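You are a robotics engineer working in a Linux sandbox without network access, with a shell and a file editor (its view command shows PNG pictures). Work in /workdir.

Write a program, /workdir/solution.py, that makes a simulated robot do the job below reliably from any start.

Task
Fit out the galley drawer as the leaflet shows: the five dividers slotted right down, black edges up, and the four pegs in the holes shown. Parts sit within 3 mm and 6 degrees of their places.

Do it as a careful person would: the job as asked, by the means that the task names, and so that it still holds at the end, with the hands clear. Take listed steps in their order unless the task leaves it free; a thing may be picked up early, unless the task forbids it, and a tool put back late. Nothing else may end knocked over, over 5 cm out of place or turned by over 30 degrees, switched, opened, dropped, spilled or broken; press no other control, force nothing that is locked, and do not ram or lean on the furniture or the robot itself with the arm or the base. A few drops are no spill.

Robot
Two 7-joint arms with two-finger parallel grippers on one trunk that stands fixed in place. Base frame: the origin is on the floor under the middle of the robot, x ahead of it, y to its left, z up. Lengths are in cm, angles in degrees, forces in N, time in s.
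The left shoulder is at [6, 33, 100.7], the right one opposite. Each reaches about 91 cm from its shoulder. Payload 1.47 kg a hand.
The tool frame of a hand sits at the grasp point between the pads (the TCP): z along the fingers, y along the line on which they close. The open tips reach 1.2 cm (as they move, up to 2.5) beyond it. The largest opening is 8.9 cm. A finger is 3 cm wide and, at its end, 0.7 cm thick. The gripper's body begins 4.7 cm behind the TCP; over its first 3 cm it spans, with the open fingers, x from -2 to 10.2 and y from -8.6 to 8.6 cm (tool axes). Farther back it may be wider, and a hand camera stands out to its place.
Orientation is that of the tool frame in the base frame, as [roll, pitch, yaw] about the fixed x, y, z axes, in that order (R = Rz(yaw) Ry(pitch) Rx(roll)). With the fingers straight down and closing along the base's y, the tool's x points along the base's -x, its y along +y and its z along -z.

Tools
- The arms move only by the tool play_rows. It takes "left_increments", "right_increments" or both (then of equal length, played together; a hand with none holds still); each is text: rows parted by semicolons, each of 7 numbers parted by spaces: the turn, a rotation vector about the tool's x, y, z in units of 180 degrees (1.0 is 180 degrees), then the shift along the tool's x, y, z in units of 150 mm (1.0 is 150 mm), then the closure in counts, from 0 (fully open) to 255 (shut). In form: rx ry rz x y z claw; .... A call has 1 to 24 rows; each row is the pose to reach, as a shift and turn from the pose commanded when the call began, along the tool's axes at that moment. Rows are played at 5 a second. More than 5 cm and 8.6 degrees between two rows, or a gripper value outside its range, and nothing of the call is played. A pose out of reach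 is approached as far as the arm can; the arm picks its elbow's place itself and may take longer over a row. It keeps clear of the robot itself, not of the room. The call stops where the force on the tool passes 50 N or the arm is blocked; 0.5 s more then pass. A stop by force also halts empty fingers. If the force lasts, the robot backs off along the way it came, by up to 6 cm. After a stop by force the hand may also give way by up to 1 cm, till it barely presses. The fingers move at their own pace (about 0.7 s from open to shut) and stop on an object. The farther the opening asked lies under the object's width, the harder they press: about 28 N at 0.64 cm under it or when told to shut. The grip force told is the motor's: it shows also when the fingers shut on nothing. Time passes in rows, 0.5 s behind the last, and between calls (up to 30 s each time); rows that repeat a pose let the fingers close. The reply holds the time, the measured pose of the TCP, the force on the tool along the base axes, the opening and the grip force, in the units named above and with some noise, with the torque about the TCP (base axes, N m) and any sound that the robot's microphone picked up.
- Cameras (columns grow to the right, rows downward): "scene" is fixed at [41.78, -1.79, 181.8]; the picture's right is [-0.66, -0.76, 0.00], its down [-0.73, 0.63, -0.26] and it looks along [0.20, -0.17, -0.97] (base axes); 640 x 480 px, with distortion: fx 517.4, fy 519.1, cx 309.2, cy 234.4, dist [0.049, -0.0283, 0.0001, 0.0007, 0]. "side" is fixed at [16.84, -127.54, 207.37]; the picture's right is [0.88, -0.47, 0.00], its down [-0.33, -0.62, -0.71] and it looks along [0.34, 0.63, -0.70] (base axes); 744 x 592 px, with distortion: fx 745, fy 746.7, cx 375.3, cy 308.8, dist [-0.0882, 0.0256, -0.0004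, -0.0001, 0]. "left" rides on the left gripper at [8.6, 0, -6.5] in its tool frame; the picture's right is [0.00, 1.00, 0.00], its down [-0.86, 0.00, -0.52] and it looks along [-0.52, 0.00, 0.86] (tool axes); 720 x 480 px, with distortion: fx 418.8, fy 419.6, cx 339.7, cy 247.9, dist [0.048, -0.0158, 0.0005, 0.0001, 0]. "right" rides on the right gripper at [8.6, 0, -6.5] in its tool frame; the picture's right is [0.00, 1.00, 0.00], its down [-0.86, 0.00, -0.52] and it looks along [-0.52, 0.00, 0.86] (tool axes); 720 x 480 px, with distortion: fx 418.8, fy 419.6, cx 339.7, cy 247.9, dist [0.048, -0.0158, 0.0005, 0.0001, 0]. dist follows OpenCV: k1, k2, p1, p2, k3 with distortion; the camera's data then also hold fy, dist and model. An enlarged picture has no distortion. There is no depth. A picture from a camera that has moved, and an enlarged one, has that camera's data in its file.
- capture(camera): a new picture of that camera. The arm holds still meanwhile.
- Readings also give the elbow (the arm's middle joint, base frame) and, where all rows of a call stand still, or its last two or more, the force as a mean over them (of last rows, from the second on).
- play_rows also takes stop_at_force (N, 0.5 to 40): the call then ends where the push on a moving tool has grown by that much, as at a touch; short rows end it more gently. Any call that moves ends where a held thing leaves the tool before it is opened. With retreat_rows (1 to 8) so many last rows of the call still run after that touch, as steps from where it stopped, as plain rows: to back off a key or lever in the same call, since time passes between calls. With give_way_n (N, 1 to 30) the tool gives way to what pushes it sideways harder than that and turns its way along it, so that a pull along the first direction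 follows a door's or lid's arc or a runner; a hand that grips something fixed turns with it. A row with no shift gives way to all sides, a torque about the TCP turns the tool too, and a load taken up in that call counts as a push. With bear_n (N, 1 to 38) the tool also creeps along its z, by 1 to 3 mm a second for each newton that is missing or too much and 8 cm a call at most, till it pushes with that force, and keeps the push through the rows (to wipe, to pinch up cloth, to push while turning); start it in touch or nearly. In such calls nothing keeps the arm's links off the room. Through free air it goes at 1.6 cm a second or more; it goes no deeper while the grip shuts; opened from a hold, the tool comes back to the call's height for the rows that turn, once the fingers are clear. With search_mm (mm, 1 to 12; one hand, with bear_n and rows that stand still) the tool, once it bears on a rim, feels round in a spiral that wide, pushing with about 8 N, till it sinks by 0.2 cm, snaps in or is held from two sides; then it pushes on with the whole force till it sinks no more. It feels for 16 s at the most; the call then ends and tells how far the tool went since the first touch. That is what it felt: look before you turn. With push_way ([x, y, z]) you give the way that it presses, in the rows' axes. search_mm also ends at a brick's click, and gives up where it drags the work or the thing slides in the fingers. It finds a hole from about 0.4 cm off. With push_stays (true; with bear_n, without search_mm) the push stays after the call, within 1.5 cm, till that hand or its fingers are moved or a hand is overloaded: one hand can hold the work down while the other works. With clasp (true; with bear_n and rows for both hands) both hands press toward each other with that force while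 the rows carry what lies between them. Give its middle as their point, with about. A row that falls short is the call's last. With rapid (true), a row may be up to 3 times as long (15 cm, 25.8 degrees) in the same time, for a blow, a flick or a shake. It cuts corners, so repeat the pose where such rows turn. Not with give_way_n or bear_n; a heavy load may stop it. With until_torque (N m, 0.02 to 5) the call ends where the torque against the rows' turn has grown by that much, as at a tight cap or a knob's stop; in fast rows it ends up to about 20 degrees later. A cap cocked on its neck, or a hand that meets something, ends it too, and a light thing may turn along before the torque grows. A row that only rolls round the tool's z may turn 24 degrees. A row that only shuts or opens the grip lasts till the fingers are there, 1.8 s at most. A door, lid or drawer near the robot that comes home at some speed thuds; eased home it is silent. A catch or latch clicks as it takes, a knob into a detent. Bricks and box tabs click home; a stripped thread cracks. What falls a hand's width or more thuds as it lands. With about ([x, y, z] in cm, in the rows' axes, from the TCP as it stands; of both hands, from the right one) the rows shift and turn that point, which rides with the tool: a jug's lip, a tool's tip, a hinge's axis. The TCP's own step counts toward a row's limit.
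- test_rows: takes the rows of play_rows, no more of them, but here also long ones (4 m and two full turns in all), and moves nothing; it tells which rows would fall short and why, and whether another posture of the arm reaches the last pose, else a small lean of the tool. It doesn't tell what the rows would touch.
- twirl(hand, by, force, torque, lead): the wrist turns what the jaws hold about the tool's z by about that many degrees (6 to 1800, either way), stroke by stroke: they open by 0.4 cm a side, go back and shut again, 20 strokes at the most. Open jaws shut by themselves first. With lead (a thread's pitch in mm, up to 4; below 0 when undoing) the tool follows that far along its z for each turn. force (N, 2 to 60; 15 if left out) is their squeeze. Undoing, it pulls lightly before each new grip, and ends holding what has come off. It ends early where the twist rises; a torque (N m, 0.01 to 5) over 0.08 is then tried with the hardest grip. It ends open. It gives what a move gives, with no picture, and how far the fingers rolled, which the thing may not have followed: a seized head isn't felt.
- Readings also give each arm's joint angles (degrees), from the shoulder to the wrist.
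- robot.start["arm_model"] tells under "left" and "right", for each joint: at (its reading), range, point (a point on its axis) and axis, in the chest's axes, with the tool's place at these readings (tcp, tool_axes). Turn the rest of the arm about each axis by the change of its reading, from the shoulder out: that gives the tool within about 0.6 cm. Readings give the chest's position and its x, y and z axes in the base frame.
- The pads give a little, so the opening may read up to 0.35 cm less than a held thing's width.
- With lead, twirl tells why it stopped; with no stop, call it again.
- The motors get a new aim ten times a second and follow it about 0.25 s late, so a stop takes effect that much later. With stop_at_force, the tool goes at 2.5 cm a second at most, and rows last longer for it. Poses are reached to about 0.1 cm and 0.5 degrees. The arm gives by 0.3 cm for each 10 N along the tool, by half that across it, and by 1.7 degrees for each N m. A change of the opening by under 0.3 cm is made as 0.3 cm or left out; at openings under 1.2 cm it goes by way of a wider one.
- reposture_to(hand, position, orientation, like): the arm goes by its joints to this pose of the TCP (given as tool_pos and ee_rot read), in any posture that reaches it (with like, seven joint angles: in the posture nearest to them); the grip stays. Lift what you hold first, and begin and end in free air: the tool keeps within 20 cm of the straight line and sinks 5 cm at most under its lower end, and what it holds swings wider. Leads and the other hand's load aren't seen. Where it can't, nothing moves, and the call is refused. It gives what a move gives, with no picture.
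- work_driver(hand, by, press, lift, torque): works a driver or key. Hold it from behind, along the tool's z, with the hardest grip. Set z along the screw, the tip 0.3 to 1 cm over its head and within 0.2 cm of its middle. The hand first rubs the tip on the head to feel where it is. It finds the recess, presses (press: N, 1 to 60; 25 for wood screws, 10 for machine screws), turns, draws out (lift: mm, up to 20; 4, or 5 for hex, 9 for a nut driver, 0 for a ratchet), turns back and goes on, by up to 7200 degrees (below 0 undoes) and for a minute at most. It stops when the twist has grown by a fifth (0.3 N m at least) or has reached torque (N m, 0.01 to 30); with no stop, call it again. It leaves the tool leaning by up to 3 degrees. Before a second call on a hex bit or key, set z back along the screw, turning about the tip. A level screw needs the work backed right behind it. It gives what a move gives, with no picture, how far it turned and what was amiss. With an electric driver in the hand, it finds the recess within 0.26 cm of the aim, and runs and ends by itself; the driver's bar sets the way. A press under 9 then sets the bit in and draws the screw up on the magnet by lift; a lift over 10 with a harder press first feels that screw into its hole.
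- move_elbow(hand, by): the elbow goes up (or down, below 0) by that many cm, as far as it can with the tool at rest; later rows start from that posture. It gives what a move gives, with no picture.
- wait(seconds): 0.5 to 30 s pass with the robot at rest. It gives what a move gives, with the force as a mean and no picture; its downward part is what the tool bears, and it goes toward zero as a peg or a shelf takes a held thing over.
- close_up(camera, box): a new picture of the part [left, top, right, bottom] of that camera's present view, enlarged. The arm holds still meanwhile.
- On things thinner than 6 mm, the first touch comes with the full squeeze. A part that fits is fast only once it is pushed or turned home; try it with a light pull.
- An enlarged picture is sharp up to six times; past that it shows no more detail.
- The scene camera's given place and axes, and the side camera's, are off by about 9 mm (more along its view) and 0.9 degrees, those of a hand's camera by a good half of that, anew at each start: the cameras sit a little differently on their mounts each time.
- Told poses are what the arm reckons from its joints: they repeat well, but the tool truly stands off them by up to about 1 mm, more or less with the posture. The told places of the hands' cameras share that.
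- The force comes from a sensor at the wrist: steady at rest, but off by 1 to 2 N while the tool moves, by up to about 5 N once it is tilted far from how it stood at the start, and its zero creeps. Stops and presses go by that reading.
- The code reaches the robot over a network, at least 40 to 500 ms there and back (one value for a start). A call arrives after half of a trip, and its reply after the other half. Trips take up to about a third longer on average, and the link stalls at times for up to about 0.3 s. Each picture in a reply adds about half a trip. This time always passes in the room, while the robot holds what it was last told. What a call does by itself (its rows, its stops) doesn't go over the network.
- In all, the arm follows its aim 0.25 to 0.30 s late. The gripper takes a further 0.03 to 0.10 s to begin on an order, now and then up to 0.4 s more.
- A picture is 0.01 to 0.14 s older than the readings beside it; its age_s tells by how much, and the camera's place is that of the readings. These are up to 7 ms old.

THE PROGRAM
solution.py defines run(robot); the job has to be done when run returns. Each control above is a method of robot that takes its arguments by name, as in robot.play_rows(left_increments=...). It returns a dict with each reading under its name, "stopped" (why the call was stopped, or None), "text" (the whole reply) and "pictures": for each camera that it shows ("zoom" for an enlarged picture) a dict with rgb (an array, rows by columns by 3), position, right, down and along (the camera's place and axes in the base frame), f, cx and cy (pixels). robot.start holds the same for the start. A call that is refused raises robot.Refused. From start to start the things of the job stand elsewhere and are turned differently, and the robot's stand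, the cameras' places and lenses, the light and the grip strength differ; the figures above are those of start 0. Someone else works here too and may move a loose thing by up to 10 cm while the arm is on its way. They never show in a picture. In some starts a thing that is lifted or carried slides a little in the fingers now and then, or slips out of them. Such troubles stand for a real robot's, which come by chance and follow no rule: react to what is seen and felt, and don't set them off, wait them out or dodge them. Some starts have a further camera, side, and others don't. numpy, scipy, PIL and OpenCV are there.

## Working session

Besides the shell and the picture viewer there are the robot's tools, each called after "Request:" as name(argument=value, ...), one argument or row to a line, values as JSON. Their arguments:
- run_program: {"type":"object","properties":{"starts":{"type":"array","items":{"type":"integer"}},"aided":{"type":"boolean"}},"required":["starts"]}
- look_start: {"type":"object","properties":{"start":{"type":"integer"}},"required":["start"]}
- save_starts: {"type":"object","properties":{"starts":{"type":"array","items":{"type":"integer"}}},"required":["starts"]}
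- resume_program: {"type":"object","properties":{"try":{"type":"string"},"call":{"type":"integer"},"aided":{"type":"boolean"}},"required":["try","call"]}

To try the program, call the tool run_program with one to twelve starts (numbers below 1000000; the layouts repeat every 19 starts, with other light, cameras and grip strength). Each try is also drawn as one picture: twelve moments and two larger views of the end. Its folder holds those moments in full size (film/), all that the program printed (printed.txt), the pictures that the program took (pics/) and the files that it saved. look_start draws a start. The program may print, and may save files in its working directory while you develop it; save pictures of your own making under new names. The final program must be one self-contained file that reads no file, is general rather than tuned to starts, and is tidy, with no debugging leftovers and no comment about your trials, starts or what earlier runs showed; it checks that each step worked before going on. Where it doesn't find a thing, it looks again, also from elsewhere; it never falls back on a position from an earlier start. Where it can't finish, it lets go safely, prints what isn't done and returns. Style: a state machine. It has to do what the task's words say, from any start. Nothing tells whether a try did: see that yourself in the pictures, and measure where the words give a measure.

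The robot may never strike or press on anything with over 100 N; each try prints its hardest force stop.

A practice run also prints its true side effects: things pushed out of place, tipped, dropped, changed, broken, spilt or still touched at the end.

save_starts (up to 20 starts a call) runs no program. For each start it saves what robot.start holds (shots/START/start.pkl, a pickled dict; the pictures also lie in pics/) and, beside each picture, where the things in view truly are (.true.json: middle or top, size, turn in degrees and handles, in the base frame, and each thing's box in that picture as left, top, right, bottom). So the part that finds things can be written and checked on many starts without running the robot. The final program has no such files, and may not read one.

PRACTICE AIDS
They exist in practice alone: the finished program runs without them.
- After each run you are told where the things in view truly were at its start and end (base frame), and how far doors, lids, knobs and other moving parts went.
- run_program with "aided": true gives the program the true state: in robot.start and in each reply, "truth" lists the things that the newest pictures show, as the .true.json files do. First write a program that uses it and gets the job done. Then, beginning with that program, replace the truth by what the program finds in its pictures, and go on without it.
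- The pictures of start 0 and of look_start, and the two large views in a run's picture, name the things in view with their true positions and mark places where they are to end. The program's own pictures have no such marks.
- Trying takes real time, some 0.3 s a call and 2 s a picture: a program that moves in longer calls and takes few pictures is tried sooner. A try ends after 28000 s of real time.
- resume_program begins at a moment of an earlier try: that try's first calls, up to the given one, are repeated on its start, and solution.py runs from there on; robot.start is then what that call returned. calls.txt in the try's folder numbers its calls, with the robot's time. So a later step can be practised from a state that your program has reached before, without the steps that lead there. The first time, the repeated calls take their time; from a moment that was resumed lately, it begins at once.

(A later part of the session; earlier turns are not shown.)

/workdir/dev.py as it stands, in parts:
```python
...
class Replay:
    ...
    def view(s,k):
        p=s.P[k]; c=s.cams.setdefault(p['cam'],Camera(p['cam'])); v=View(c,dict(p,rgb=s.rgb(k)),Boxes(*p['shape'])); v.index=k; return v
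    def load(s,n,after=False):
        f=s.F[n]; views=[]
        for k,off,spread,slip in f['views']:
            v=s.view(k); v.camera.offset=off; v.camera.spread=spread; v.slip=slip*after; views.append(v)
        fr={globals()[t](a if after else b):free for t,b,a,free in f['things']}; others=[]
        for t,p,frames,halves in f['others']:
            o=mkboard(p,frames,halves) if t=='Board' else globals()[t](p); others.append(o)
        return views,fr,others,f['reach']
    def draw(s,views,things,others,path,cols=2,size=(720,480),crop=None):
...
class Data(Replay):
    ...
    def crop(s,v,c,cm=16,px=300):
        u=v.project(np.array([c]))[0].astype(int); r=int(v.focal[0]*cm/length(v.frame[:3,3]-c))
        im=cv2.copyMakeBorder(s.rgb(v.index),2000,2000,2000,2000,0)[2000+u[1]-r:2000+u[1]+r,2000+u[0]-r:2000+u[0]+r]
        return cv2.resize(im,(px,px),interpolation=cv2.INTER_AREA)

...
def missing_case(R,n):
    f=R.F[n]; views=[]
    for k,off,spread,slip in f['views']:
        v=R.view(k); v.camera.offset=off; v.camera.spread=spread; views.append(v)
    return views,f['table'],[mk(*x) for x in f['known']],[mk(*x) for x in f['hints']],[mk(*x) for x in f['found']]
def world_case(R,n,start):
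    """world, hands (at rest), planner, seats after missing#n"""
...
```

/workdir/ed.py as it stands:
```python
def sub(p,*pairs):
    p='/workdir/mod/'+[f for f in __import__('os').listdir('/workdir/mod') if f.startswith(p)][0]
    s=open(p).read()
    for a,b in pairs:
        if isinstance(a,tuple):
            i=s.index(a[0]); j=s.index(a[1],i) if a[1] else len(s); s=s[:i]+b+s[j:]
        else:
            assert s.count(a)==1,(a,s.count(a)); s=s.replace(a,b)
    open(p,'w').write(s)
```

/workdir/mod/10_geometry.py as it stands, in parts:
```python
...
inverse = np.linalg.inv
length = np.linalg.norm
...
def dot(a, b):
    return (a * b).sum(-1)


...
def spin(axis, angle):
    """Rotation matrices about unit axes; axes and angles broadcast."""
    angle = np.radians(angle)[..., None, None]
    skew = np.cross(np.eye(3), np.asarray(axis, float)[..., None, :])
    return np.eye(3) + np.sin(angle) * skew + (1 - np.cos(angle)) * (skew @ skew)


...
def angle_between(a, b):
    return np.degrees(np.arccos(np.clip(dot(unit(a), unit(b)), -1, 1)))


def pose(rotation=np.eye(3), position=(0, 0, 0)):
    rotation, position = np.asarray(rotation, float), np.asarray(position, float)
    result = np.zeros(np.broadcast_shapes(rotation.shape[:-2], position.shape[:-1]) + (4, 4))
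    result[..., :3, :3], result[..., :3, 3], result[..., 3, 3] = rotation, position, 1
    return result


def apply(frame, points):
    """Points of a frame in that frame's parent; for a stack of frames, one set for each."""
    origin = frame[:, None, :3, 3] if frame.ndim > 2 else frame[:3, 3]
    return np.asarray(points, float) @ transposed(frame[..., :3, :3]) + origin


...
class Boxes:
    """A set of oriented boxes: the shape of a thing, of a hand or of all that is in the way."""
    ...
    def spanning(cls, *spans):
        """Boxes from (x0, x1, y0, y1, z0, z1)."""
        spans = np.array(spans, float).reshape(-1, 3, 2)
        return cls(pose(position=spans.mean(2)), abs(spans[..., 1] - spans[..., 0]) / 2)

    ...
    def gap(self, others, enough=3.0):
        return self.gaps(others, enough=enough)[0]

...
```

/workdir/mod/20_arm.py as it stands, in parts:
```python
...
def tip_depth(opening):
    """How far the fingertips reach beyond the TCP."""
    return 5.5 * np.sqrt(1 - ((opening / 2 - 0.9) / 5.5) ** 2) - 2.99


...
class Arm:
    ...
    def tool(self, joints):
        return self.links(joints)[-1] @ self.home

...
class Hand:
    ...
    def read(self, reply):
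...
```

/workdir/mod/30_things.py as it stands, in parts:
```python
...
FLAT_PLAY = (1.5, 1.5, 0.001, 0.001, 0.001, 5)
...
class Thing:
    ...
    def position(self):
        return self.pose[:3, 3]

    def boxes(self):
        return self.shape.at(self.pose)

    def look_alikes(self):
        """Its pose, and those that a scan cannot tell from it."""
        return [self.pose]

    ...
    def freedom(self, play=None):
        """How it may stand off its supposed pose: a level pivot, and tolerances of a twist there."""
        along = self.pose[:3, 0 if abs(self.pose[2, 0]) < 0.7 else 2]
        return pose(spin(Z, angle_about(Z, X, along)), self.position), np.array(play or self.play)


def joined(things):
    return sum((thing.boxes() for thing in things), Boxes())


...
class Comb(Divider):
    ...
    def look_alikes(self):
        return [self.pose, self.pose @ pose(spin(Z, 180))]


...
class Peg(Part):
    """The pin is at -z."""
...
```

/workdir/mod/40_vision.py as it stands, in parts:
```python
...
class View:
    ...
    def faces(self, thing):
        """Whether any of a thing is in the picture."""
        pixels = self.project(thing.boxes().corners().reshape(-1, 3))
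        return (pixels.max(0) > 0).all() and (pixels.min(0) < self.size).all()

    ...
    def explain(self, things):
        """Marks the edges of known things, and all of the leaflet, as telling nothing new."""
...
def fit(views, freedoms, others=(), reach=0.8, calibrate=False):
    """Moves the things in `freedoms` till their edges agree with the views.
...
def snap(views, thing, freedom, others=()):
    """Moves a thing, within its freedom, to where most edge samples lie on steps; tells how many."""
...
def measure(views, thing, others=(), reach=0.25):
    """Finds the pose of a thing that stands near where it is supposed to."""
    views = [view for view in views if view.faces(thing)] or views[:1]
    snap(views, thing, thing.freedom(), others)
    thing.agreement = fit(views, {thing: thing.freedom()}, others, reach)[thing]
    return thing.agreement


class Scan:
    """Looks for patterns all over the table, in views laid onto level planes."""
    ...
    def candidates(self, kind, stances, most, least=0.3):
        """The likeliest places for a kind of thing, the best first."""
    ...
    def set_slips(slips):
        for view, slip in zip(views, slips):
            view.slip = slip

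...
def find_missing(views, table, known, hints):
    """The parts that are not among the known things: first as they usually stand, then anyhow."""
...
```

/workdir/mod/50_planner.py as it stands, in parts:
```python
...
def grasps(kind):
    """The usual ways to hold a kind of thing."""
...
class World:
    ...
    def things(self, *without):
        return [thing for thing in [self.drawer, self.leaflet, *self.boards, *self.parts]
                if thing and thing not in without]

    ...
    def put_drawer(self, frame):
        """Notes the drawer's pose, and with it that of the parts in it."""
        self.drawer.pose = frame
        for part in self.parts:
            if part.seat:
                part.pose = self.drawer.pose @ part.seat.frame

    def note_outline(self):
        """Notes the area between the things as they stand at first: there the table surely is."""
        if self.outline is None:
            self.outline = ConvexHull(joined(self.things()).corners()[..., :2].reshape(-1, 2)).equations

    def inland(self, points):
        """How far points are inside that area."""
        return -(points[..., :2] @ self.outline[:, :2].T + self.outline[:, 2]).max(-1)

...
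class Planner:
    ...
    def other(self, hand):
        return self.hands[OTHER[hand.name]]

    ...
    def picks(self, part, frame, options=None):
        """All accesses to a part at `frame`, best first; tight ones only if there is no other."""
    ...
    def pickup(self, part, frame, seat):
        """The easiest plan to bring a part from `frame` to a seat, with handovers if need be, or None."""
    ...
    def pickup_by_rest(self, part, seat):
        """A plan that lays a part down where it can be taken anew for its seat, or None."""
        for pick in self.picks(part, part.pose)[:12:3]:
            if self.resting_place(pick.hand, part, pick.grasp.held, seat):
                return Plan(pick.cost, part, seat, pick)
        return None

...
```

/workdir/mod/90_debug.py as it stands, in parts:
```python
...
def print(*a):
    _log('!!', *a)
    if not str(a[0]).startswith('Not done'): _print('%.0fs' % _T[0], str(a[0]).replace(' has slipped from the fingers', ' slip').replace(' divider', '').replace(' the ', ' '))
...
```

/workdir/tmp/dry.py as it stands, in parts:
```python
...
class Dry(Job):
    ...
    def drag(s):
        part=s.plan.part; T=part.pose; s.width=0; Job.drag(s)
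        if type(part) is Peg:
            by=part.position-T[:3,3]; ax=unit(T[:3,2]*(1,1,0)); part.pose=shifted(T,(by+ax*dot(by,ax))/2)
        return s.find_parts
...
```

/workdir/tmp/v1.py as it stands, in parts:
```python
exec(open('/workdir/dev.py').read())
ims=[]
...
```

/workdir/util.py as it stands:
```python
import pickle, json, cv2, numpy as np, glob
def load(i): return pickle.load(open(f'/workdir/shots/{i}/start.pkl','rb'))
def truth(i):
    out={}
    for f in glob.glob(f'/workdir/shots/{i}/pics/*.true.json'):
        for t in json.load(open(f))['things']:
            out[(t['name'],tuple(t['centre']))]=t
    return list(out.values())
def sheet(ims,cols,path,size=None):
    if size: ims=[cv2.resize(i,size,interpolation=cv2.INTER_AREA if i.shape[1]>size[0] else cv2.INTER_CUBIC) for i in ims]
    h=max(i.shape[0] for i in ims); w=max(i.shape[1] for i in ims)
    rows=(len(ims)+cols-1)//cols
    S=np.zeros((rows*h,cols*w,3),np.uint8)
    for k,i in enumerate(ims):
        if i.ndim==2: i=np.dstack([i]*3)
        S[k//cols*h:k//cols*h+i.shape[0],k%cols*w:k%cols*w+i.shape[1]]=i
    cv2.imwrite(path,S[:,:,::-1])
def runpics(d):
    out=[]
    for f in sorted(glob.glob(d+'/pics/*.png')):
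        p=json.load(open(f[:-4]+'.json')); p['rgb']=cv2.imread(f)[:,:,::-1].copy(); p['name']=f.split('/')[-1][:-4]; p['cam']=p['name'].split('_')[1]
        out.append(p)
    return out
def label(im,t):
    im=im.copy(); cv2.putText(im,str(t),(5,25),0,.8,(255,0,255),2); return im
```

View /workdir/tmp/a.png

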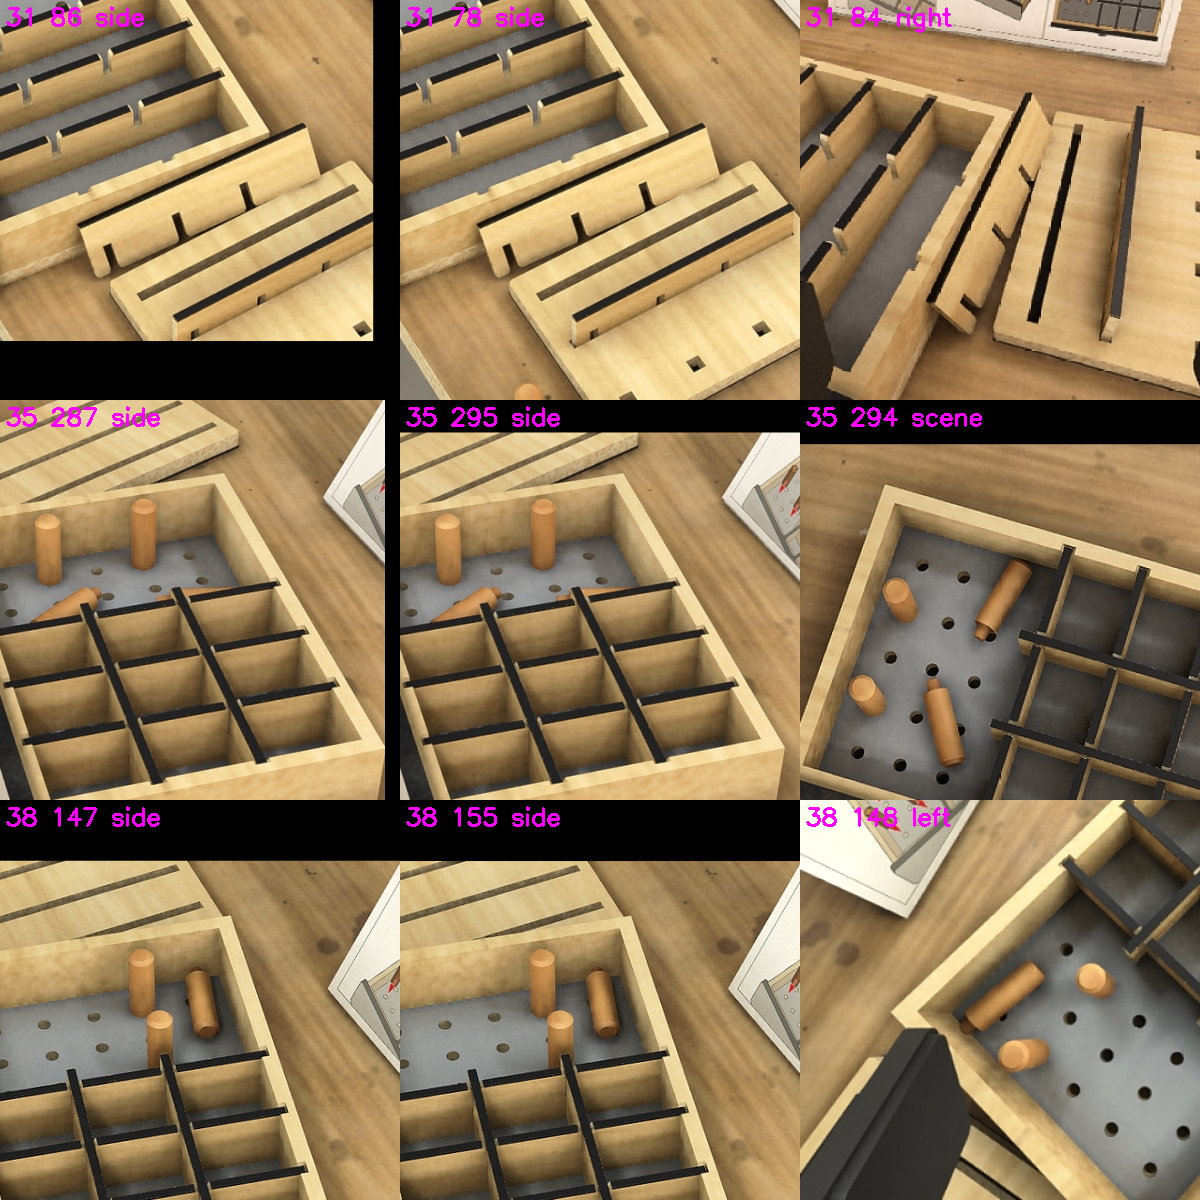

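```bash
cd /workdir && cat > tmp/v2.py <<'E'
exec(open('/workdir/dev.py').read())
import time
for st,n in ((31,44),(35,107),(38,67)):
    R=Replay(19,st); w,hands,pl,seats=world_case(R,n,st); w.note_outline()
    p=[p for p in w.parts if not p.seat and type(p) is seats[0].kind][0]
    print(st,p.name,p.position,'inland',w.inland(p.position))
    d0=w.drawer.pose; p0=p.pose; inside=abs(apply(inverse(d0),p.position)[:2]).max()<16
    for dx,dy,turn in ((0,0,0),(-3,0,0),(-6,0,0),(-3,0,20),(-3,0,-20),(0,3,0),(0,-3,0),(0,5,0)):
        g=pose(spin(Z,turn)@d0[:3,:3],d0[:3,3]+(dx,dy,0)); w.put_drawer(g)
        if inside: p.pose=g@inverse(d0)@p0
        t=time.time(); k=pl.picks(p,p.pose); pk=k and pl.pickup(p,p.pose,seats[0]); dr=pl.drag(p)
        print('  ',dx,dy,turn,'picks',len(k),'plan',pk and round(pk.cost,1),'drag',dr and (round(dr.cost,1),(dr.goal-dr.access.frame)[:2,3]),'%.0fs'%(time.time()-t))
    w.put_drawer(d0); p.pose=p0
    if inside:
        for q in [q for q in w.parts if type(q) is Peg and q.seat]:
            w.parts.remove(q); k=pl.picks(p,p.pose); dr=pl.drag(p); print('   without',q.seat,len(k),dr and round(dr.cost,1)); w.parts.append(q)
        w.parts=[q for q in w.parts if not(type(q) is Peg and q.seat)]; print('   none',len(pl.picks(p,p.pose)),bool(pl.drag(p)))
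E
python tmp/v2.py
```

```text
31 comb divider [70.14 -8.45 77.16] inland 18.018128112440017
   0 0 0 picks 0 plan [] drag None 1s
   -3 0 0 picks 15 plan 7.1 drag (np.float64(-10.6), array([ 8.96, -0.88])) 1s
   -6 0 0 picks 43 plan 5.0 drag (np.float64(-10.7), array([ 8.96, -0.88])) 1s
   -3 0 20 picks 35 plan 9.5 drag (np.float64(-11.5), array([-0.59, -5.97])) 1s
   -3 0 -20 picks 46 plan 5.3 drag (np.float64(-11.3), array([-6.96, -5.71])) 2s
   0 3 0 picks 118 plan 6.5 drag (np.float64(-10.2), array([-0.54, -0.44])) 2s
   0 -3 0 picks 0 plan [] drag (np.float64(-11.9), array([-0.88, -8.96])) 1s
   0 5 0 picks 162 plan 5.6 drag None 1s
35 peg [76.22 -1.95 76.71] inland 20.727684812466798
   0 0 0 picks 0 plan [] drag None 2s
   -3 0 0 picks 2 plan None drag None 3s
   -6 0 0 picks 2 plan None drag (np.float64(-10.8), array([-2.88,  0.83])) 3s
   -3 0 20 picks 8 plan None drag (np.float64(-10.8), array([-2.99, -0.21])) 3s
   -3 0 -20 picks 1 plan None drag None 3s
   0 3 0 picks 1 plan None drag None 3s
   0 -3 0 picks 1 plan None drag None 3s
   0 5 0 picks 1 plan None drag None 3s
   without peg at (-13.5, 4) in the drawer 2 None
   without peg at (-13.5, -4) in the drawer 0 None
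   without peg at (-6.5, -4) in the drawer 0 None
   none 2 False
38 peg [81.05  4.47 76.54] inland 19.79522034364298
   0 0 0 picks 0 plan [] drag None 1s
   -3 0 0 picks 0 plan [] drag (np.float64(-0.4), array([-0.99, -2.83])) 8s
   -6 0 0 picks 0 plan [] drag (np.float64(-0.4), array([-0.99, -2.83])) 9s
   -3 0 20 picks 0 plan [] drag (np.float64(-0.4), array([ 0.04, -3.  ])) 7s
   -3 0 -20 picks 0 plan [] drag (np.float64(-0.4), array([-1.9 , -2.33])) 8s
   0 3 0 picks 0 plan [] drag None 1s
   0 -3 0 picks 0 plan [] drag None 1s
   0 5 0 picks 0 plan [] drag None 1s
   without peg at (-6.5, 4) in the drawer 0 -0.4
   without peg at (-13.5, 4) in the drawer 0 None
   without peg at (-13.5, -4) in the drawer 0 None
   none 0 True
```

```bash
cd /workdir && export G='STATE|missing|!!|DROP|fit#'; ./st 19 24 800 960 | cut -c1-200 | head -50
```

```text
 820.1 fit#44 [130, 131, 132, 133, 134, 135, 136, 137, 138, 139, 140, 141, 142, 143, 144] drawe 2473/2997/14 d=[0. 0.03 -0. -0. 0. -0.05]
 820.1 fit#45 [130, 131, 132, 133, 134, 135, 136, 137, 138, 139, 140, 141, 142, 143, 144] drawe 2503/2991/14 d=[0. 0. -0. -0. 0. -0.01] cross 447/648/12 d=[0.06 -0.04 -0.03 -1.63 -0.23 -0.13] cross 56
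 820.1 missing#46 7s v130-144 peg[65.3 -31. 75.1] t90 230/273/3
 820.1 STATE choose
 820.1 STATE pick left peg at (-13.5, 4) cost 3.7 tool [0. 0. 2.91] [0. -0. -1.] W2.0+1.4 [68.3 25.1 78.8] t0
 837.1 fit#47 [145, 146, 147] peg 101/101/2 d=[-0.03 0.05 -0.04 0.49 0.43 0.]
 848.5 STATE carry
 851.1 STATE insert
 857.9 fit#48 [148, 149, 150, 151] drawe 595/625/4 d=[-0.02 -0. 0. -0. -0. -0.04]
 857.9 fit#49 [148, 149, 150, 151] drawe 595/626/4 d=[-0.01 -0. 0. -0. -0. 0.01] peg 78/141/2 d=[0. -0.05 0.29 2.54 0.83 0.06]
 857.9 STATE carry
 873.6 STATE insert
 880.9 fit#50 [152, 153, 154, 155] drawe 556/582/4 d=[0.03 -0.02 0. -0. -0. 0.02]
 880.9 fit#51 [152, 153, 154, 155] drawe 555/582/4 d=[0.03 0. 0. -0. -0. 0.] peg 52/93/1 d=[-0.05 0.08 0. -0.59 -0.16 -0.01]
 880.9 STATE carry
 897.6 STATE insert
 903.6 fit#52 [156, 157, 158, 159] drawe 596/624/4 d=[-0.05 0.02 0. -0. -0. -0.03]
 903.6 fit#53 [156, 157, 158, 159] drawe 596/625/4 d=[-0.01 -0. 0. -0. -0. 0.] peg 78/148/2 d=[0.02 -0.04 0.2 1.82 -0.27 -0.07]
 903.6 !! insert: the peg is not seen in the fingers
 903.6 STATE recover
 905.9 STATE carry
 910.9 STATE insert
 919.2 fit#54 [160, 161, 162, 163] drawe 594/625/4 d=[0.01 -0. 0. -0. -0. -0.]
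 919.2 fit#55 [160, 161, 162, 163] drawe 594/625/4 d=[-0.01 0. 0. -0. -0. 0.] peg 79/151/2 d=[0.02 -0.13 0.19 2.93 0.11 -0.]
 919.2 !! insert: the peg is not seen in the fingers
 919.2 STATE recover
 921.4 STATE carry
 927.5 STATE insert
 936.5 fit#56 [164, 165, 166, 167] drawe 598/626/4 d=[0.01 0.01 0. -0. -0. -0.01]
 936.5 fit#57 [164, 165, 166, 167] drawe 597/625/4 d=[-0.01 -0. 0. -0. 0. 0.01] peg 79/152/2 d=[0.04 -0.11 0.18 2.98 -0.11 -0.05]
 936.5 !! insert: the peg is not seen in the fingers
 936.5 STATE recover
 938.8 STATE set_down
 955.9 STATE find_parts
```

```bash
cd /workdir && cat > tmp/v3.py <<'E'
exec(open('/workdir/dev.py').read())
R=Replay(19,24); views,fr,others,reach=R.load(53,True)
peg=[t for t in fr if type(t) is Peg][0]
R.draw(views,fr,others,'/workdir/tmp/a.png',2,(560,420),crop=peg.position+5*np.array(list(product((-1,1),repeat=3))))
E
python tmp/v3.py; G='STATE (pick|hand_over|set_down|move|drag)|missing|!!|DROP' ./st 19 24 700 3000 | cut -c1-190
```

```text
 721.0 STATE pick left peg at (-13.5, 4) cost 2.2 tool [-0.48 0. 3.72] [0.34 -0. -0.94] W2.0+1.4 [56.5 -15.8 77.3] t0
 746.7 DROP peg [68.12 24.87 89.59]
 749.0 !! carry: the peg has slipped from the fingers
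 820.1 missing#46 7s v130-144 peg[65.3 -31. 75.1] t90 230/273/3
 820.1 STATE pick left peg at (-13.5, 4) cost 3.7 tool [0. 0. 2.91] [0. -0. -1.] W2.0+1.4 [68.3 25.1 78.8] t0
 903.6 !! insert: the peg is not seen in the fingers
 919.2 !! insert: the peg is not seen in the fingers
 936.5 !! insert: the peg is not seen in the fingers
 938.8 STATE set_down
1022.7 missing#60 8s v168-182 peg[65.3 -31. 75.] t90 223/270/3
1022.7 STATE pick right peg at (-6.5, 4) cost 2.5 tool [-0.81 0. 3.55] [0.57 -0. -0.82] W2.0+1.4 [70.1 -31. 77.4] t1
1092.4 STATE pick right peg at (-13.5, -4) cost 2.9 tool [-1.08 0. 3.31] [0.77 -0. -0.64] W2.0+1.4 [91. -24.7 77.4] t0
1116.2 DROP peg [74.44 3.45 89.77]
1119.3 !! carry: the peg has slipped from the fingers
1185.3 missing#73 30s v205-219 peg[65.3 -31. 75.1] t90 348/433/7
1238.5 missing#76 43s v205-225 peg[65.3 -31. 75.] t90 496/600/10
1306.4 missing#79 64s v205-233 peg[65.3 -31. 75.1] t90 509/614/11
1378.3 missing#82 87s v205-241 peg[65.3 -31. 75.1] t91 1023/1200/20
1378.3 STATE pick right peg at (-13.5, -4) cost 8.5 tool [-1.93 0. 3.55] [0.5 -0. -0.87] W2.0+1.4 GRAZE [65.3 -31. 75.1] t91
1473.5 !! choose: no peg can be brought to its place
1533.0 missing#92 22s v257-271
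1581.3 missing#95 33s v257-277
1648.4 missing#98 50s v257-285
1720.8 missing#101 55s v257-293
1755.2 !! Not done: peg at (-6.5, -4)
```

View /workdir/tmp/a.png

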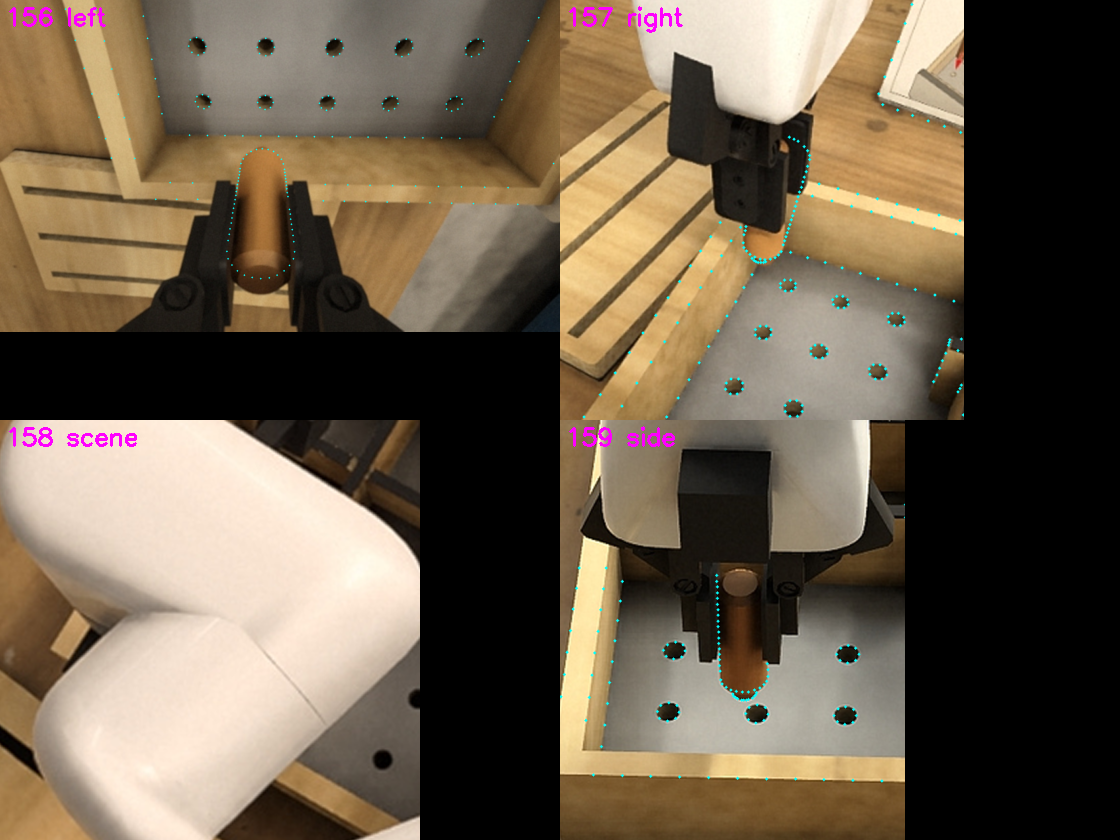

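```bash
cd /workdir && cat > tmp/v4.py <<'E'
exec(open('/workdir/dev.py').read())
R=Replay(19,24); views,table,known,hints,found=missing_case(R,92); c=np.array((75.6,10.0,79.0))
d=[t for t in known if type(t) is Drawer][0]; print(apply(inverse(d.pose),c))
sheet([label(Data.crop(R,v,c,7,220),'%d %s'%(v.index,v.camera.name)) for v in views],5,'/workdir/tmp/a.png')
for v in views: v.explain(known)
scan=Scan(views,table,joined(known))
for st in (Peg.stances,Peg.tumbles):
    C=scan.candidates(Peg,st,8,0.1); print([(p.position.round(1).tolist(),round(angle_between(p.pose[:3,2],Z))) for p in C])
    for p in C:
        if length(p.position-c)<4:
            for f in p.look_alikes():
                q=Peg(f,p.play); print('  ',measure(views,q,known),q.position,q.pose[:3,2])
E
python tmp/v4.py
```

```text
[1.97 8.95 5.03]
[([76.3, 9.6, 78.1], 0), ([46.0, 43.5, 78.1], 0), ([51.4, -13.8, 78.1], 0), ([51.1, 51.0, 78.1], 0), ([57.4, -11.7, 78.1], 0), ([52.9, 50.7, 78.1], 0), ([52.0, 40.5, 78.1], 0), ([53.2, -7.8, 78.1], 0)]
   Agreement(count=np.int64(141), expected=np.int64(357), views=np.int64(3)) [76.26  9.29 78.82] [0.   0.01 1.  ]
[([76.0, 9.6, 81.0], 0), ([68.8, 22.8, 82.0], 90), ([69.1, 19.5, 82.0], 90), ([46.0, 43.2, 81.0], 0), ([60.4, 24.0, 85.0], 0), ([50.8, -11.4, 85.0], 0), ([67.6, 17.7, 82.0], 90), ([50.8, 50.1, 81.0], 0)]
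   Agreement(count=np.int64(297), expected=np.int64(500), views=np.int64(10)) [75.73  9.81 78.81] [ 0.4  -0.28  0.87]
   Agreement(count=np.int64(181), expected=np.int64(538), views=np.int64(4)) [75.44  9.5  80.79] [ 0.02  0.18 -0.98]
```

View /workdir/tmp/a.png

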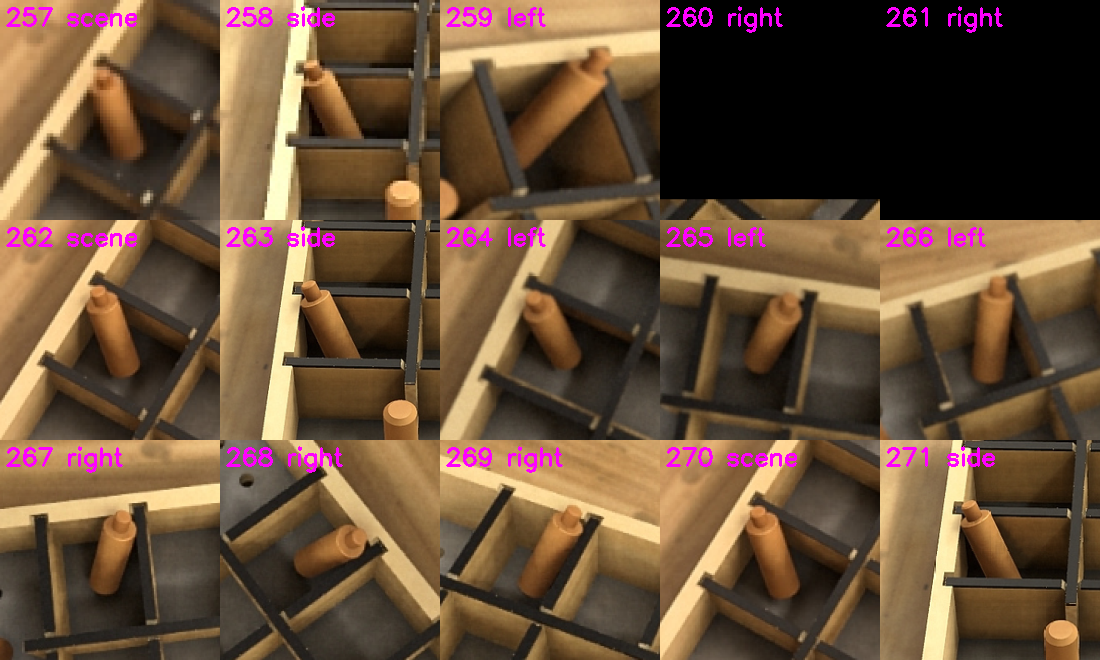

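```bash
cd /workdir && cp -r mod mod_bak4 && cat > tmp/v5.py <<'E'
exec(open('/workdir/dev.py').read())
rows=[]
for d in sorted(glob.glob('/workdir/runs/01[89]_start*')):
    run=int(d.split('/')[-1][:3]); st=int(d.split('start')[-1]); R=Replay(run,st)
    ns=[n for n,f in enumerate(R.F) if 'things' in f and any(t[0]=='Peg' and abs(t[3][1][1]-0.05)<1e-6 for t in f['things'])]
    for n in ns[::2]:
        out=[]
        for shade in (None,0.0,0.5):
            views,fr,others,reach=R.load(n); peg=[t for t in fr if type(t) is Peg][0]; tool=fr[peg][0]@pose(position=-1.3*Z)
            if shade is not None:
                s=Thing(tool,FLAT_PLAY); s.shape=Boxes.spanning((-1.5,1.5,-1.5,1.5,-4,tip_depth(2)-shade)); others.append(s)
            snap(views,peg,fr[peg],others)
            a=fit(views,fr,others,reach)[peg]; ref=[t for t in fr if type(t) is Drawer]
            out.append((a.share,a.count,apply(peg.pose,-3.5*Z)-(ref[0].position if ref else 0),peg.pose[:3,2]))
        rows.append((run,st,n,angle_between(-tool[:3,2],peg.pose[:3,2]),*[o[0] for o in out],*[o[1] for o in out],*[length((o[2]-out[0][2])[:2]) for o in out[1:]],*[abs(o[2]-out[0][2])[2] for o in out[1:]],*[angle_between(o[3],out[0][3]) for o in out[1:]]))
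rows=np.array(rows); print(len(rows)); np.set_printoptions(linewidth=200)
print(np.percentile(rows[:,3:],[0,5,50,95,100],axis=0))
print(rows[np.argsort(rows[:,4])[:12]]); print(rows[np.argsort(-rows[:,10])[:8]])
E
time python tmp/v5.py
```

```text
104
[[  0.39   0.49   0.38   0.58  50.    15.    21.     0.     0.     0.     0.     0.05   0.06]
 [  1.33   0.61   0.69   0.75  57.15  22.15  24.15   0.01   0.01   0.     0.     0.13   0.12]
 [ 35.76   0.76   0.85   0.86  92.5   47.5   51.5    0.03   0.03   0.04   0.03   0.53   0.46]
 [ 86.52   0.88   0.94   0.95 148.4  111.9  127.1    0.15   0.15   0.14   0.14   5.76   5.95]
 [104.42   0.92   0.99   1.   171.   146.   147.     0.26   0.3    0.19   0.19  11.34  13.08]]
[[19.   24.   49.    0.56  0.49  0.8   0.82 70.   60.   67.    0.12  0.11  0.09  0.08  4.59  4.06]
 [18.   26.   62.    1.73  0.52  0.87  0.86 68.   48.   54.    0.19  0.22  0.04  0.04  8.32  9.49]
 [19.   24.   53.    2.57  0.52  0.81  0.77 77.   61.   63.    0.12  0.13  0.07  0.08  5.97  6.5 ]
 [18.   26.   70.    3.55  0.56  0.84  0.85 67.   42.   50.    0.26  0.3   0.04  0.04 11.34 13.08]
 [19.   24.   57.    1.03  0.57  0.69  0.75 84.   58.   60.    0.08  0.2   0.05  0.14  4.06 10.02]
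 [18.   26.   66.    0.77  0.61  0.85  0.88 74.   41.   50.    0.2   0.23  0.03  0.03  8.68 10.26]
 [19.   38.   47.   35.67  0.61  0.73  0.73 62.   27.   27.    0.04  0.04  0.03  0.03  0.68  0.68]
 [18.   26.   95.    0.47  0.63  0.94  0.95 81.   66.   72.    0.15  0.15  0.01  0.01  5.96  6.28]
 [19.   33.   41.   36.43  0.63  0.67  0.68 92.   52.   54.    0.06  0.05  0.04  0.03  1.21  1.04]
 [18.   27.   53.   20.42  0.64  0.84  0.87 57.   26.   33.    0.06  0.06  0.16  0.15  1.23  1.27]
 [18.   27.   49.   20.32  0.65  0.78  0.77 63.   35.   40.    0.01  0.02  0.    0.01  0.5   0.64]
 [18.   26.   80.   20.36  0.65  0.92  0.93 72.   33.   41.    0.04  0.03  0.18  0.18  0.4   0.23]]
[[18.   26.   70.    3.55  0.56  0.84  0.85 67.   42.   50.    0.26  0.3   0.04  0.04 11.34 13.08]
 [18.   26.   66.    0.77  0.61  0.85  0.88 74.   41.   50.    0.2   0.23  0.03  0.03  8.68 10.26]
 [18.   26.   62.    1.73  0.52  0.87  0.86 68.   48.   54.    0.19  0.22  0.04  0.04  8.32  9.49]
 [18.   21.   43.   36.25  0.75  0.78  0.78 88.   35.   35.    0.18  0.18  0.1   0.1   0.77  0.77]
 [18.   27.   68.   50.77  0.71  0.58  0.58 50.   21.   21.    0.15  0.15  0.19  0.19  0.6   0.6 ]
 [18.   26.   95.    0.47  0.63  0.94  0.95 81.   66.   72.    0.15  0.15  0.01  0.01  5.96  6.28]
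 [18.   23.   60.   49.71  0.88  0.38  0.9  57.   15.   26.    0.14  0.07  0.06  0.11  6.75  0.6 ]
 [19.   24.   49.    0.56  0.49  0.8   0.82 70.   60.   67.    0.12  0.11  0.09  0.08  4.59  4.06]]
real	1m57.597s
user	1m56.184s
sys	0m0.546s
```

```bash
cd /workdir && cat > tmp/v5.py <<'E'
exec(open('/workdir/dev.py').read())
rows=[]; G=np.array([inverse(g.tool) for g in grasps(Peg)]); tips=apply(G,[-3.5*Z])[:,0]; axes=G[:,:3,2]
for d in sorted(glob.glob('/workdir/runs/01[89]_start*')):
    run=int(d.split('/')[-1][:3]); st=int(d.split('start')[-1]); R=Replay(run,st)
    ns=[n for n,f in enumerate(R.F) if 'things' in f and len(f['things'])==2 and any(t[0]=='Peg' and abs(t[3][1][1]-0.05)<1e-6 for t in f['things'])]
    for n in ns[1::2]:
        out=[]
        for box in (None,(-1.5,1.5,-1.5,1.5,-4,tip_depth(2)-.5),(-1.3,1.3,-1.5,1.5,-4,tip_depth(2)-1.2),(-1.5,1.5,-1.5,1.5,-4,0.5)):
            views,fr,others,reach=R.load(n); peg=[t for t in fr if type(t) is Peg][0]; tool=fr[peg][0]@pose(position=-1.3*Z)
            if box is not None:
                s=Thing(tool,FLAT_PLAY); s.shape=Boxes.spanning(box); others.append(s)
            snap(views,peg,fr[peg],others)
            a=fit(views,fr,others,reach)[peg]; h=inverse(tool)@peg.pose; t=apply(h,-3.5*Z)
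            k=(length(tips-t,axis=1)+angle_between(axes,h[:3,2])/20).argmin(); e=t-tips[k]
            out.append((a.share,a.count,angle_between(axes[k],h[:3,2]),length(np.cross(e,axes[k])),abs(dot(e,axes[k]))))
        rows.append(out)
rows=np.array(rows); print(len(rows)); np.set_printoptions(linewidth=200,precision=3)
for k in range(4): print(k,np.percentile(rows[:,k],[0,50,75,90,95],axis=0).T.round(2).tolist())
E
time python tmp/v5.py
```

```text
91
0 [[0.52, 0.77, 0.84, 0.87, 0.88], [51.0, 86.0, 108.0, 116.0, 123.0], [0.06, 0.62, 1.11, 3.64, 7.07], [0.02, 0.1, 0.18, 0.23, 0.29], [0.0, 0.07, 0.14, 0.21, 0.29]]
1 [[0.72, 0.86, 0.91, 0.93, 0.94], [22.0, 48.0, 58.0, 73.0, 83.0], [0.03, 0.65, 1.17, 1.69, 2.47], [0.01, 0.09, 0.15, 0.21, 0.25], [0.0, 0.1, 0.17, 0.25, 0.37]]
2 [[0.68, 0.88, 0.91, 0.93, 0.94], [32.0, 65.0, 78.5, 93.0, 101.0], [0.08, 0.5, 0.92, 1.74, 2.53], [0.01, 0.09, 0.15, 0.2, 0.23], [0.0, 0.08, 0.17, 0.25, 0.35]]
3 [[0.54, 0.84, 0.88, 0.91, 0.91], [40.0, 73.0, 91.0, 105.0, 111.0], [0.04, 0.49, 0.85, 2.51, 6.06], [0.01, 0.09, 0.16, 0.21, 0.26], [0.0, 0.09, 0.16, 0.23, 0.35]]
real	2m23.261s
user	2m21.836s
sys	0m0.628s
```

```bash
cd /workdir && cat > tmp/e1.py <<'E'
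from ed import sub
sub('30',('''class Part(Thing):
    """A thing to be fitted''','''class Shade(Thing):
    """The dark gap between a hand's pads, in the tool frame; edges in it cannot be trusted."""

    shape = Boxes.spanning((-1.3, 1.3, -1.5, 1.5, -4, 1.3))


class Part(Thing):
    """A thing to be fitted'''))
sub('60',('''        part = hand.part
        pad = hand.tool''','''        part, things = hand.part, self.world.things() + [Shade(hand.tool, FLAT_PLAY)]
        pad = hand.tool'''),
('snap(views, part, freedoms[part], self.world.things())','snap(views, part, freedoms[part], things)'),
('agreement = fit(views, freedoms, self.world.things(), 0.25)','agreement = fit(views, freedoms, things, 0.25)'))
sub('40',(('''    trials, found = [], []
    for candidate, reach in product(candidates, reaches):''','    set_slips(np.zeros((len(views), 6)))\n    for thing, slips'),
'''    def measured(thing, reach):
        set_slips(np.zeros((len(views), 6)))
        measure(views, thing, known, reach)
        trials.append((thing, [view.slip for view in views]))
        return thing

    trials, found = [], []
    for candidate, reach in product(candidates, reaches):
        first = measured(type(candidate)(candidate.pose, candidate.play), reach)
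        for frame in first.look_alikes()[1:]:
            measured(type(first)(frame, first.play), reach)
'''))
E
PYTHONPATH=. python tmp/e1.py && cat > tmp/v4.py <<'E'
exec(open('/workdir/dev.py').read())
for n in (92,95):
    R=Replay(19,24); views,table,known,hints,found=missing_case(R,n)
    r=find_missing(views,table,known,hints); print([(p.position,p.pose[:3,2],p.agreement) for p in r])
w,hands,pl,seats=world_case(R,92,24); w.parts+=r; w.note_outline()
print(len(pl.picks(r[0],r[0].pose)), pl.pickup(r[0],r[0].pose,seats[0]) is not None, pl.pickup_by_rest(r[0],seats[0]) is not None)
E
python tmp/v4.py
```

```text
[]
[]Traceback (most recent call last):
  File "/workdir/tmp/v4.py", line 6, in <module>
    print(len(pl.picks(r[0],r[0].pose)), pl.pickup(r[0],r[0].pose,seats[0]) is not None, pl.pickup_by_rest(r[0],seats[0]) is not None)
                       ~^^^
IndexError: list index out of range
```

```bash
cd /workdir && cat > tmp/v4.py <<'E'
exec(open('/workdir/dev.py').read())
R=Replay(19,24); views,table,known,hints,found=missing_case(R,92); c=np.array((75.6,10.0,79.0))
for v in views: v.explain(known)
scan=Scan(views,table,joined(known))
p=scan.candidates(Peg,Peg.tumbles,8)[0]; print(p.position,p.play)
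print(measure(views,p,known),p.position,p.pose[:3,2])
q=Peg(p.look_alikes()[1],p.play); print(q.position)
for k in range(3): print(measure(views,q,known),q.position,q.pose[:3,2])
for v in views: print(v.index, v.camera.name, fit([v],{q:q.freedom((.01,)*6)},known,.1)[q][:2] if v.faces(q) else '',end='; ')
R.draw([v for v in views if v.index in(259,262,263,265,266,269)],[q],known,'/workdir/tmp/a.png',3,(360,360),crop=q.position+2.5*np.array(list(product((-1,1),repeat=3))))
E
python tmp/v4.py
```

```text
[76.    9.6  78.97] (0.7, 0.7, 0.7, 6, 10, 10)
Agreement(count=np.int64(152), expected=np.int64(384), views=np.int64(3)) [75.86  9.39 78.57] [ 0.28 -0.06  0.96]
[76.14  9.34 79.52]
Agreement(count=np.int64(439), expected=np.int64(470), views=np.int64(13)) [75.59  9.93 79.04] [-0.4   0.28 -0.87]
Agreement(count=np.int64(438), expected=np.int64(466), views=np.int64(13)) [75.6   9.94 79.06] [-0.41  0.28 -0.87]
Agreement(count=np.int64(440), expected=np.int64(469), views=np.int64(13)) [75.6   9.94 79.02] [-0.41  0.28 -0.87]
257 scene (np.int64(34), np.int64(34)); 258 side (np.int64(13), np.int64(20)); 259 left (np.int64(35), np.int64(35)); 260 right ; 261 right ; 262 scene (np.int64(38), np.int64(40)); 263 side (np.int64(21), np.int64(22)); 264 left (np.int64(37), np.int64(39)); 265 left (np.int64(35), np.int64(40)); 266 left (np.int64(51), np.int64(53)); 267 right (np.int64(34), np.int64(41)); 268 right (np.int64(42), np.int64(45)); 269 right (np.int64(35), np.int64(35)); 270 scene (np.int64(37), np.int64(40)); 271 side (np.int64(23), np.int64(23)); 
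```

View /workdir/tmp/a.png

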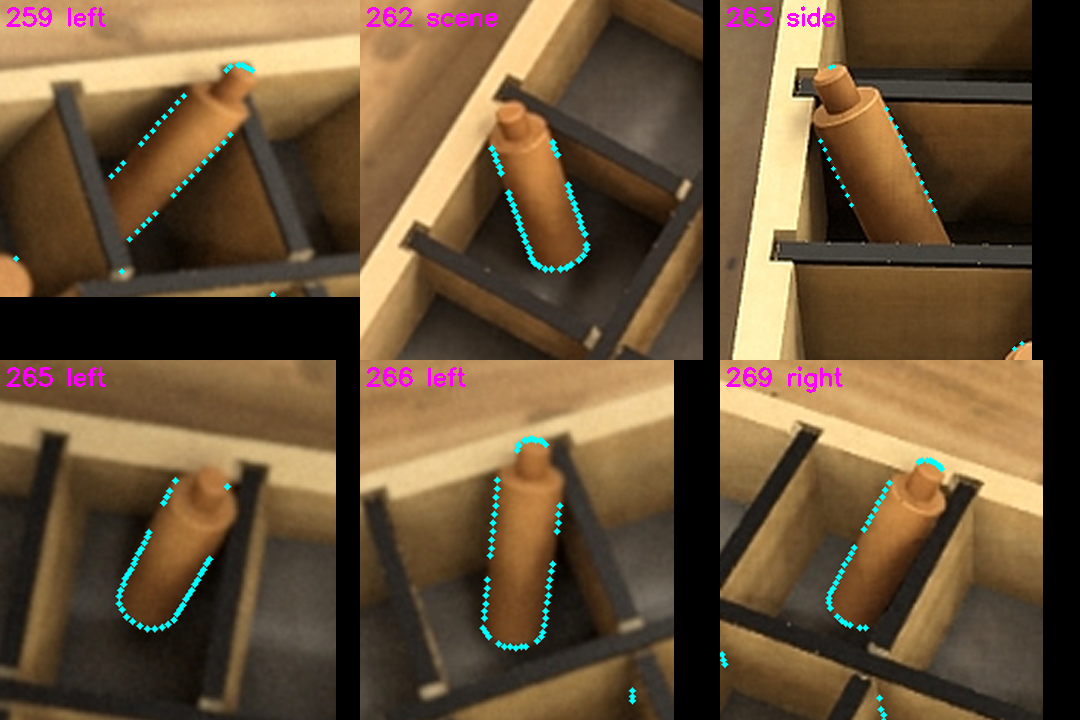

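```bash
cd /workdir && cat > tmp/e1.py <<'E'
from ed import sub
sub('40',('''        return thing.boxes().gap(other.boxes()) < -0.25 and not crossing''',
'''        return thing.boxes().gap(other.boxes()) < -thing.EXCESS - other.EXCESS and not crossing'''))
sub('30',('''    hides_own_edges = False

    def __init__''','''    hides_own_edges = False
    EXCESS = 0.12   # how far its boxes may stand out beyond it

    def __init__'''),
('''    THICKNESS = 2.0
''','''    THICKNESS, EXCESS = 2.0, 0.5
'''))
E
PYTHONPATH=. python tmp/e1.py && cat > tmp/v4.py <<'E'
exec(open('/workdir/dev.py').read())
for n in (92,95):
    R=Replay(19,24); views,table,known,hints,found=missing_case(R,n)
    r=find_missing(views,table,known,hints); print([(p.position,p.pose[:3,2],p.agreement) for p in r])
w,hands,pl,seats=world_case(R,92,24); w.parts+=r; w.note_outline()
print(len(pl.picks(r[0],r[0].pose)), pl.pickup(r[0],r[0].pose,seats[0]) is not None, pl.pickup_by_rest(r[0],seats[0]) is not None)
E
python tmp/v4.py; cat tmp/dry.py; cat tmp/rd
```

```text
[(array([75.59,  9.94, 79.03]), array([-0.41,  0.28, -0.87]), Agreement(count=np.int64(436), expected=np.int64(466), views=np.int64(13)))]
[]
# dry run of the job's handling states, without vision
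exec(open('/workdir/tmp/blib.py').read())
class Seen:
    good=True; share=1
class FakeRig:
    fixed={}
    def __init__(s,hands): s.hands=hands; s.moves=0; s.notes=[]
    def settle(s): pass
    def look(s,*a): return None
    def grip(s,h,o):
        h.claw=int(255*(1-o/FULL_OPENING)); h.opening=o if o else s.job.width
    def repose_by(s,h,*route): put(h,route[-1]); s.moves+=len(route); return True
    def slide(s,h,goal,step=1,touch=None,**k):
        for T in [h.tool@twist(untwist(inverse(h.tool)@goal)*k/4) for k in (1,2,3,4)][:0]+[goal]:
            q=h.arm.postures(T)
            if not len(q): s.notes.append('UNREACH'); return False
            q=q[length(q-h.joints,axis=1).argmin()]
            if abs(q-h.joints).max()>50: s.notes.append('JUMP%.0f'%abs(q-h.joints).max())
            put(h,q)
        return True
_m=measure; measure=lambda views,*a: _m(views,*a) if views[0] else Seen
class Dry(Job):
    def __init__(s,w,P,seats):
        s.world,s.planner,s.hands=w,P,P.hands; s.rig=FakeRig(P.hands); s.rig.job=s
        s.seats=seats; s.spare_seats=[Seat(Peg,*h) for h in Drawer.HOLES if (h[0]==-10 or abs(h[1])!=4) and h[0]>-13 and h[1]<=0]
        s.drawer_shift=pose(); s.setbacks=s.drags=0; s.helped=False
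    def fixed_views(s,*a): return []
    def close_on(s,hand,thing,frame,grasp): s.width=grasp.held.width; Job.close_on(s,hand,thing,frame,grasp)
    def measure_held(s,*a): pass
    def plan_drawer_move(s,goal): return False
    def insert(s):
        h=s.holder; part=h.part; g=s.present_grasp()
        s.rig.slide(h,s.world.drawer.pose@s.seat_turn@inverse(h.hold)); part.seat=s.plan.goal; s.withdraw(h,g,SEAT_PLAY); s.park(); s.world.put_drawer(s.world.drawer.pose)
        return None if part is s.target and part.seat in s.seats else s.choose
    def let_go(s,h):
        part=h.part; g=s.present_grasp(); s.rig.slide(h,shifted(h.tool,-LIFT*Z)); s.withdraw(h,g,PICK_PLAY)
    def drag(s):
        part=s.plan.part; T=part.pose; s.width=0; Job.drag(s)
        if type(part) is Peg:
            by=part.position-T[:3,3]; ax=unit(T[:3,2]*(1,1,0)); part.pose=shifted(T,(by+ax*dot(by,ax))/2)
        return s.find_parts
    def find_parts(s): s.park(); return s.choose
def dry(n):
    w,P,part,seat=restore(n); w.outline=None; T=part.pose; part.pose=w.drawer.pose; w.note_outline(); part.pose=T
    have={tuple(p.seat.frame[:2,3]):p.seat for p in w.parts if p.seat}
    seats=[have.get(tuple(s.frame[:2,3]),s) for s in divider_seats()+[Seat(Peg,u,v) for v in(4,-4) for u in(-13.5,-6.5)]]
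    j=Dry(w,P,seats); j.target=part; st=j.choose; o=[]; t0=time.time(); d=pd(w,part)
    for _ in range(30):
        nm=st.__name__
        if nm=='pick': o.append(('' if j.plan.part is part else '*')+j.plan.access.hand.name[0]+gd(j.plan.access.grasp,type(part))+('t' if j.plan.access.play<1 else '')+'c%.0f'%j.plan.cost)
        elif nm=='drag': o.append('DRAG%s'%(j.plan.goal-j.plan.access.frame)[:2,3].round(1))
        elif nm not in('choose','carry','find_parts'): o.append({'hand_over':'H','insert':'ok'}.get(nm,nm.upper()))
        try: st=st()
        except Setback as e: o.append('FAIL '+str(e)); break
        if not st: break
    else: o.append('FAIL loop')
    print(n,B[n][0],d,'|',*o,*j.rig.notes,'m%d %.0fs'%(j.rig.moves,time.time()-t0),flush=True)
if __name__=='__main__':
    for n in range(int(sys.argv[1]),len(B),int(sys.argv[2])) if sys.argv[1]!='n' else map(int,sys.argv[2:]): dry(n)
export OMP_NUM_THREADS=1 OPENBLAS_NUM_THREADS=1
(python tmp/dry.py 0 2 > tmp/o1 2>&1 &  python tmp/dry.py 1 2 > tmp/o2 2>&1; wait); cat tmp/o1 tmp/o2 | sort -k3,4 -k1n | sed 's/  */ /g; s/\[ /[/g; s/ \]/]/g' > tmp/o3; grep -E "FAIL|JUMP|UNREACH|Err|DRAG|SET_" tmp/o3; echo double $(grep -c "H H" tmp/o3) single $(grep -c " H " tmp/o3) of $(wc -l < tmp/o3)Traceback (most recent call last):
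  File "/workdir/tmp/v4.py", line 6, in <module>
    print(len(pl.picks(r[0],r[0].pose)), pl.pickup(r[0],r[0].pose,seats[0]) is not None, pl.pickup_by_rest(r[0],seats[0]) is not None)
                       ~^^^
IndexError: list index out of range
```

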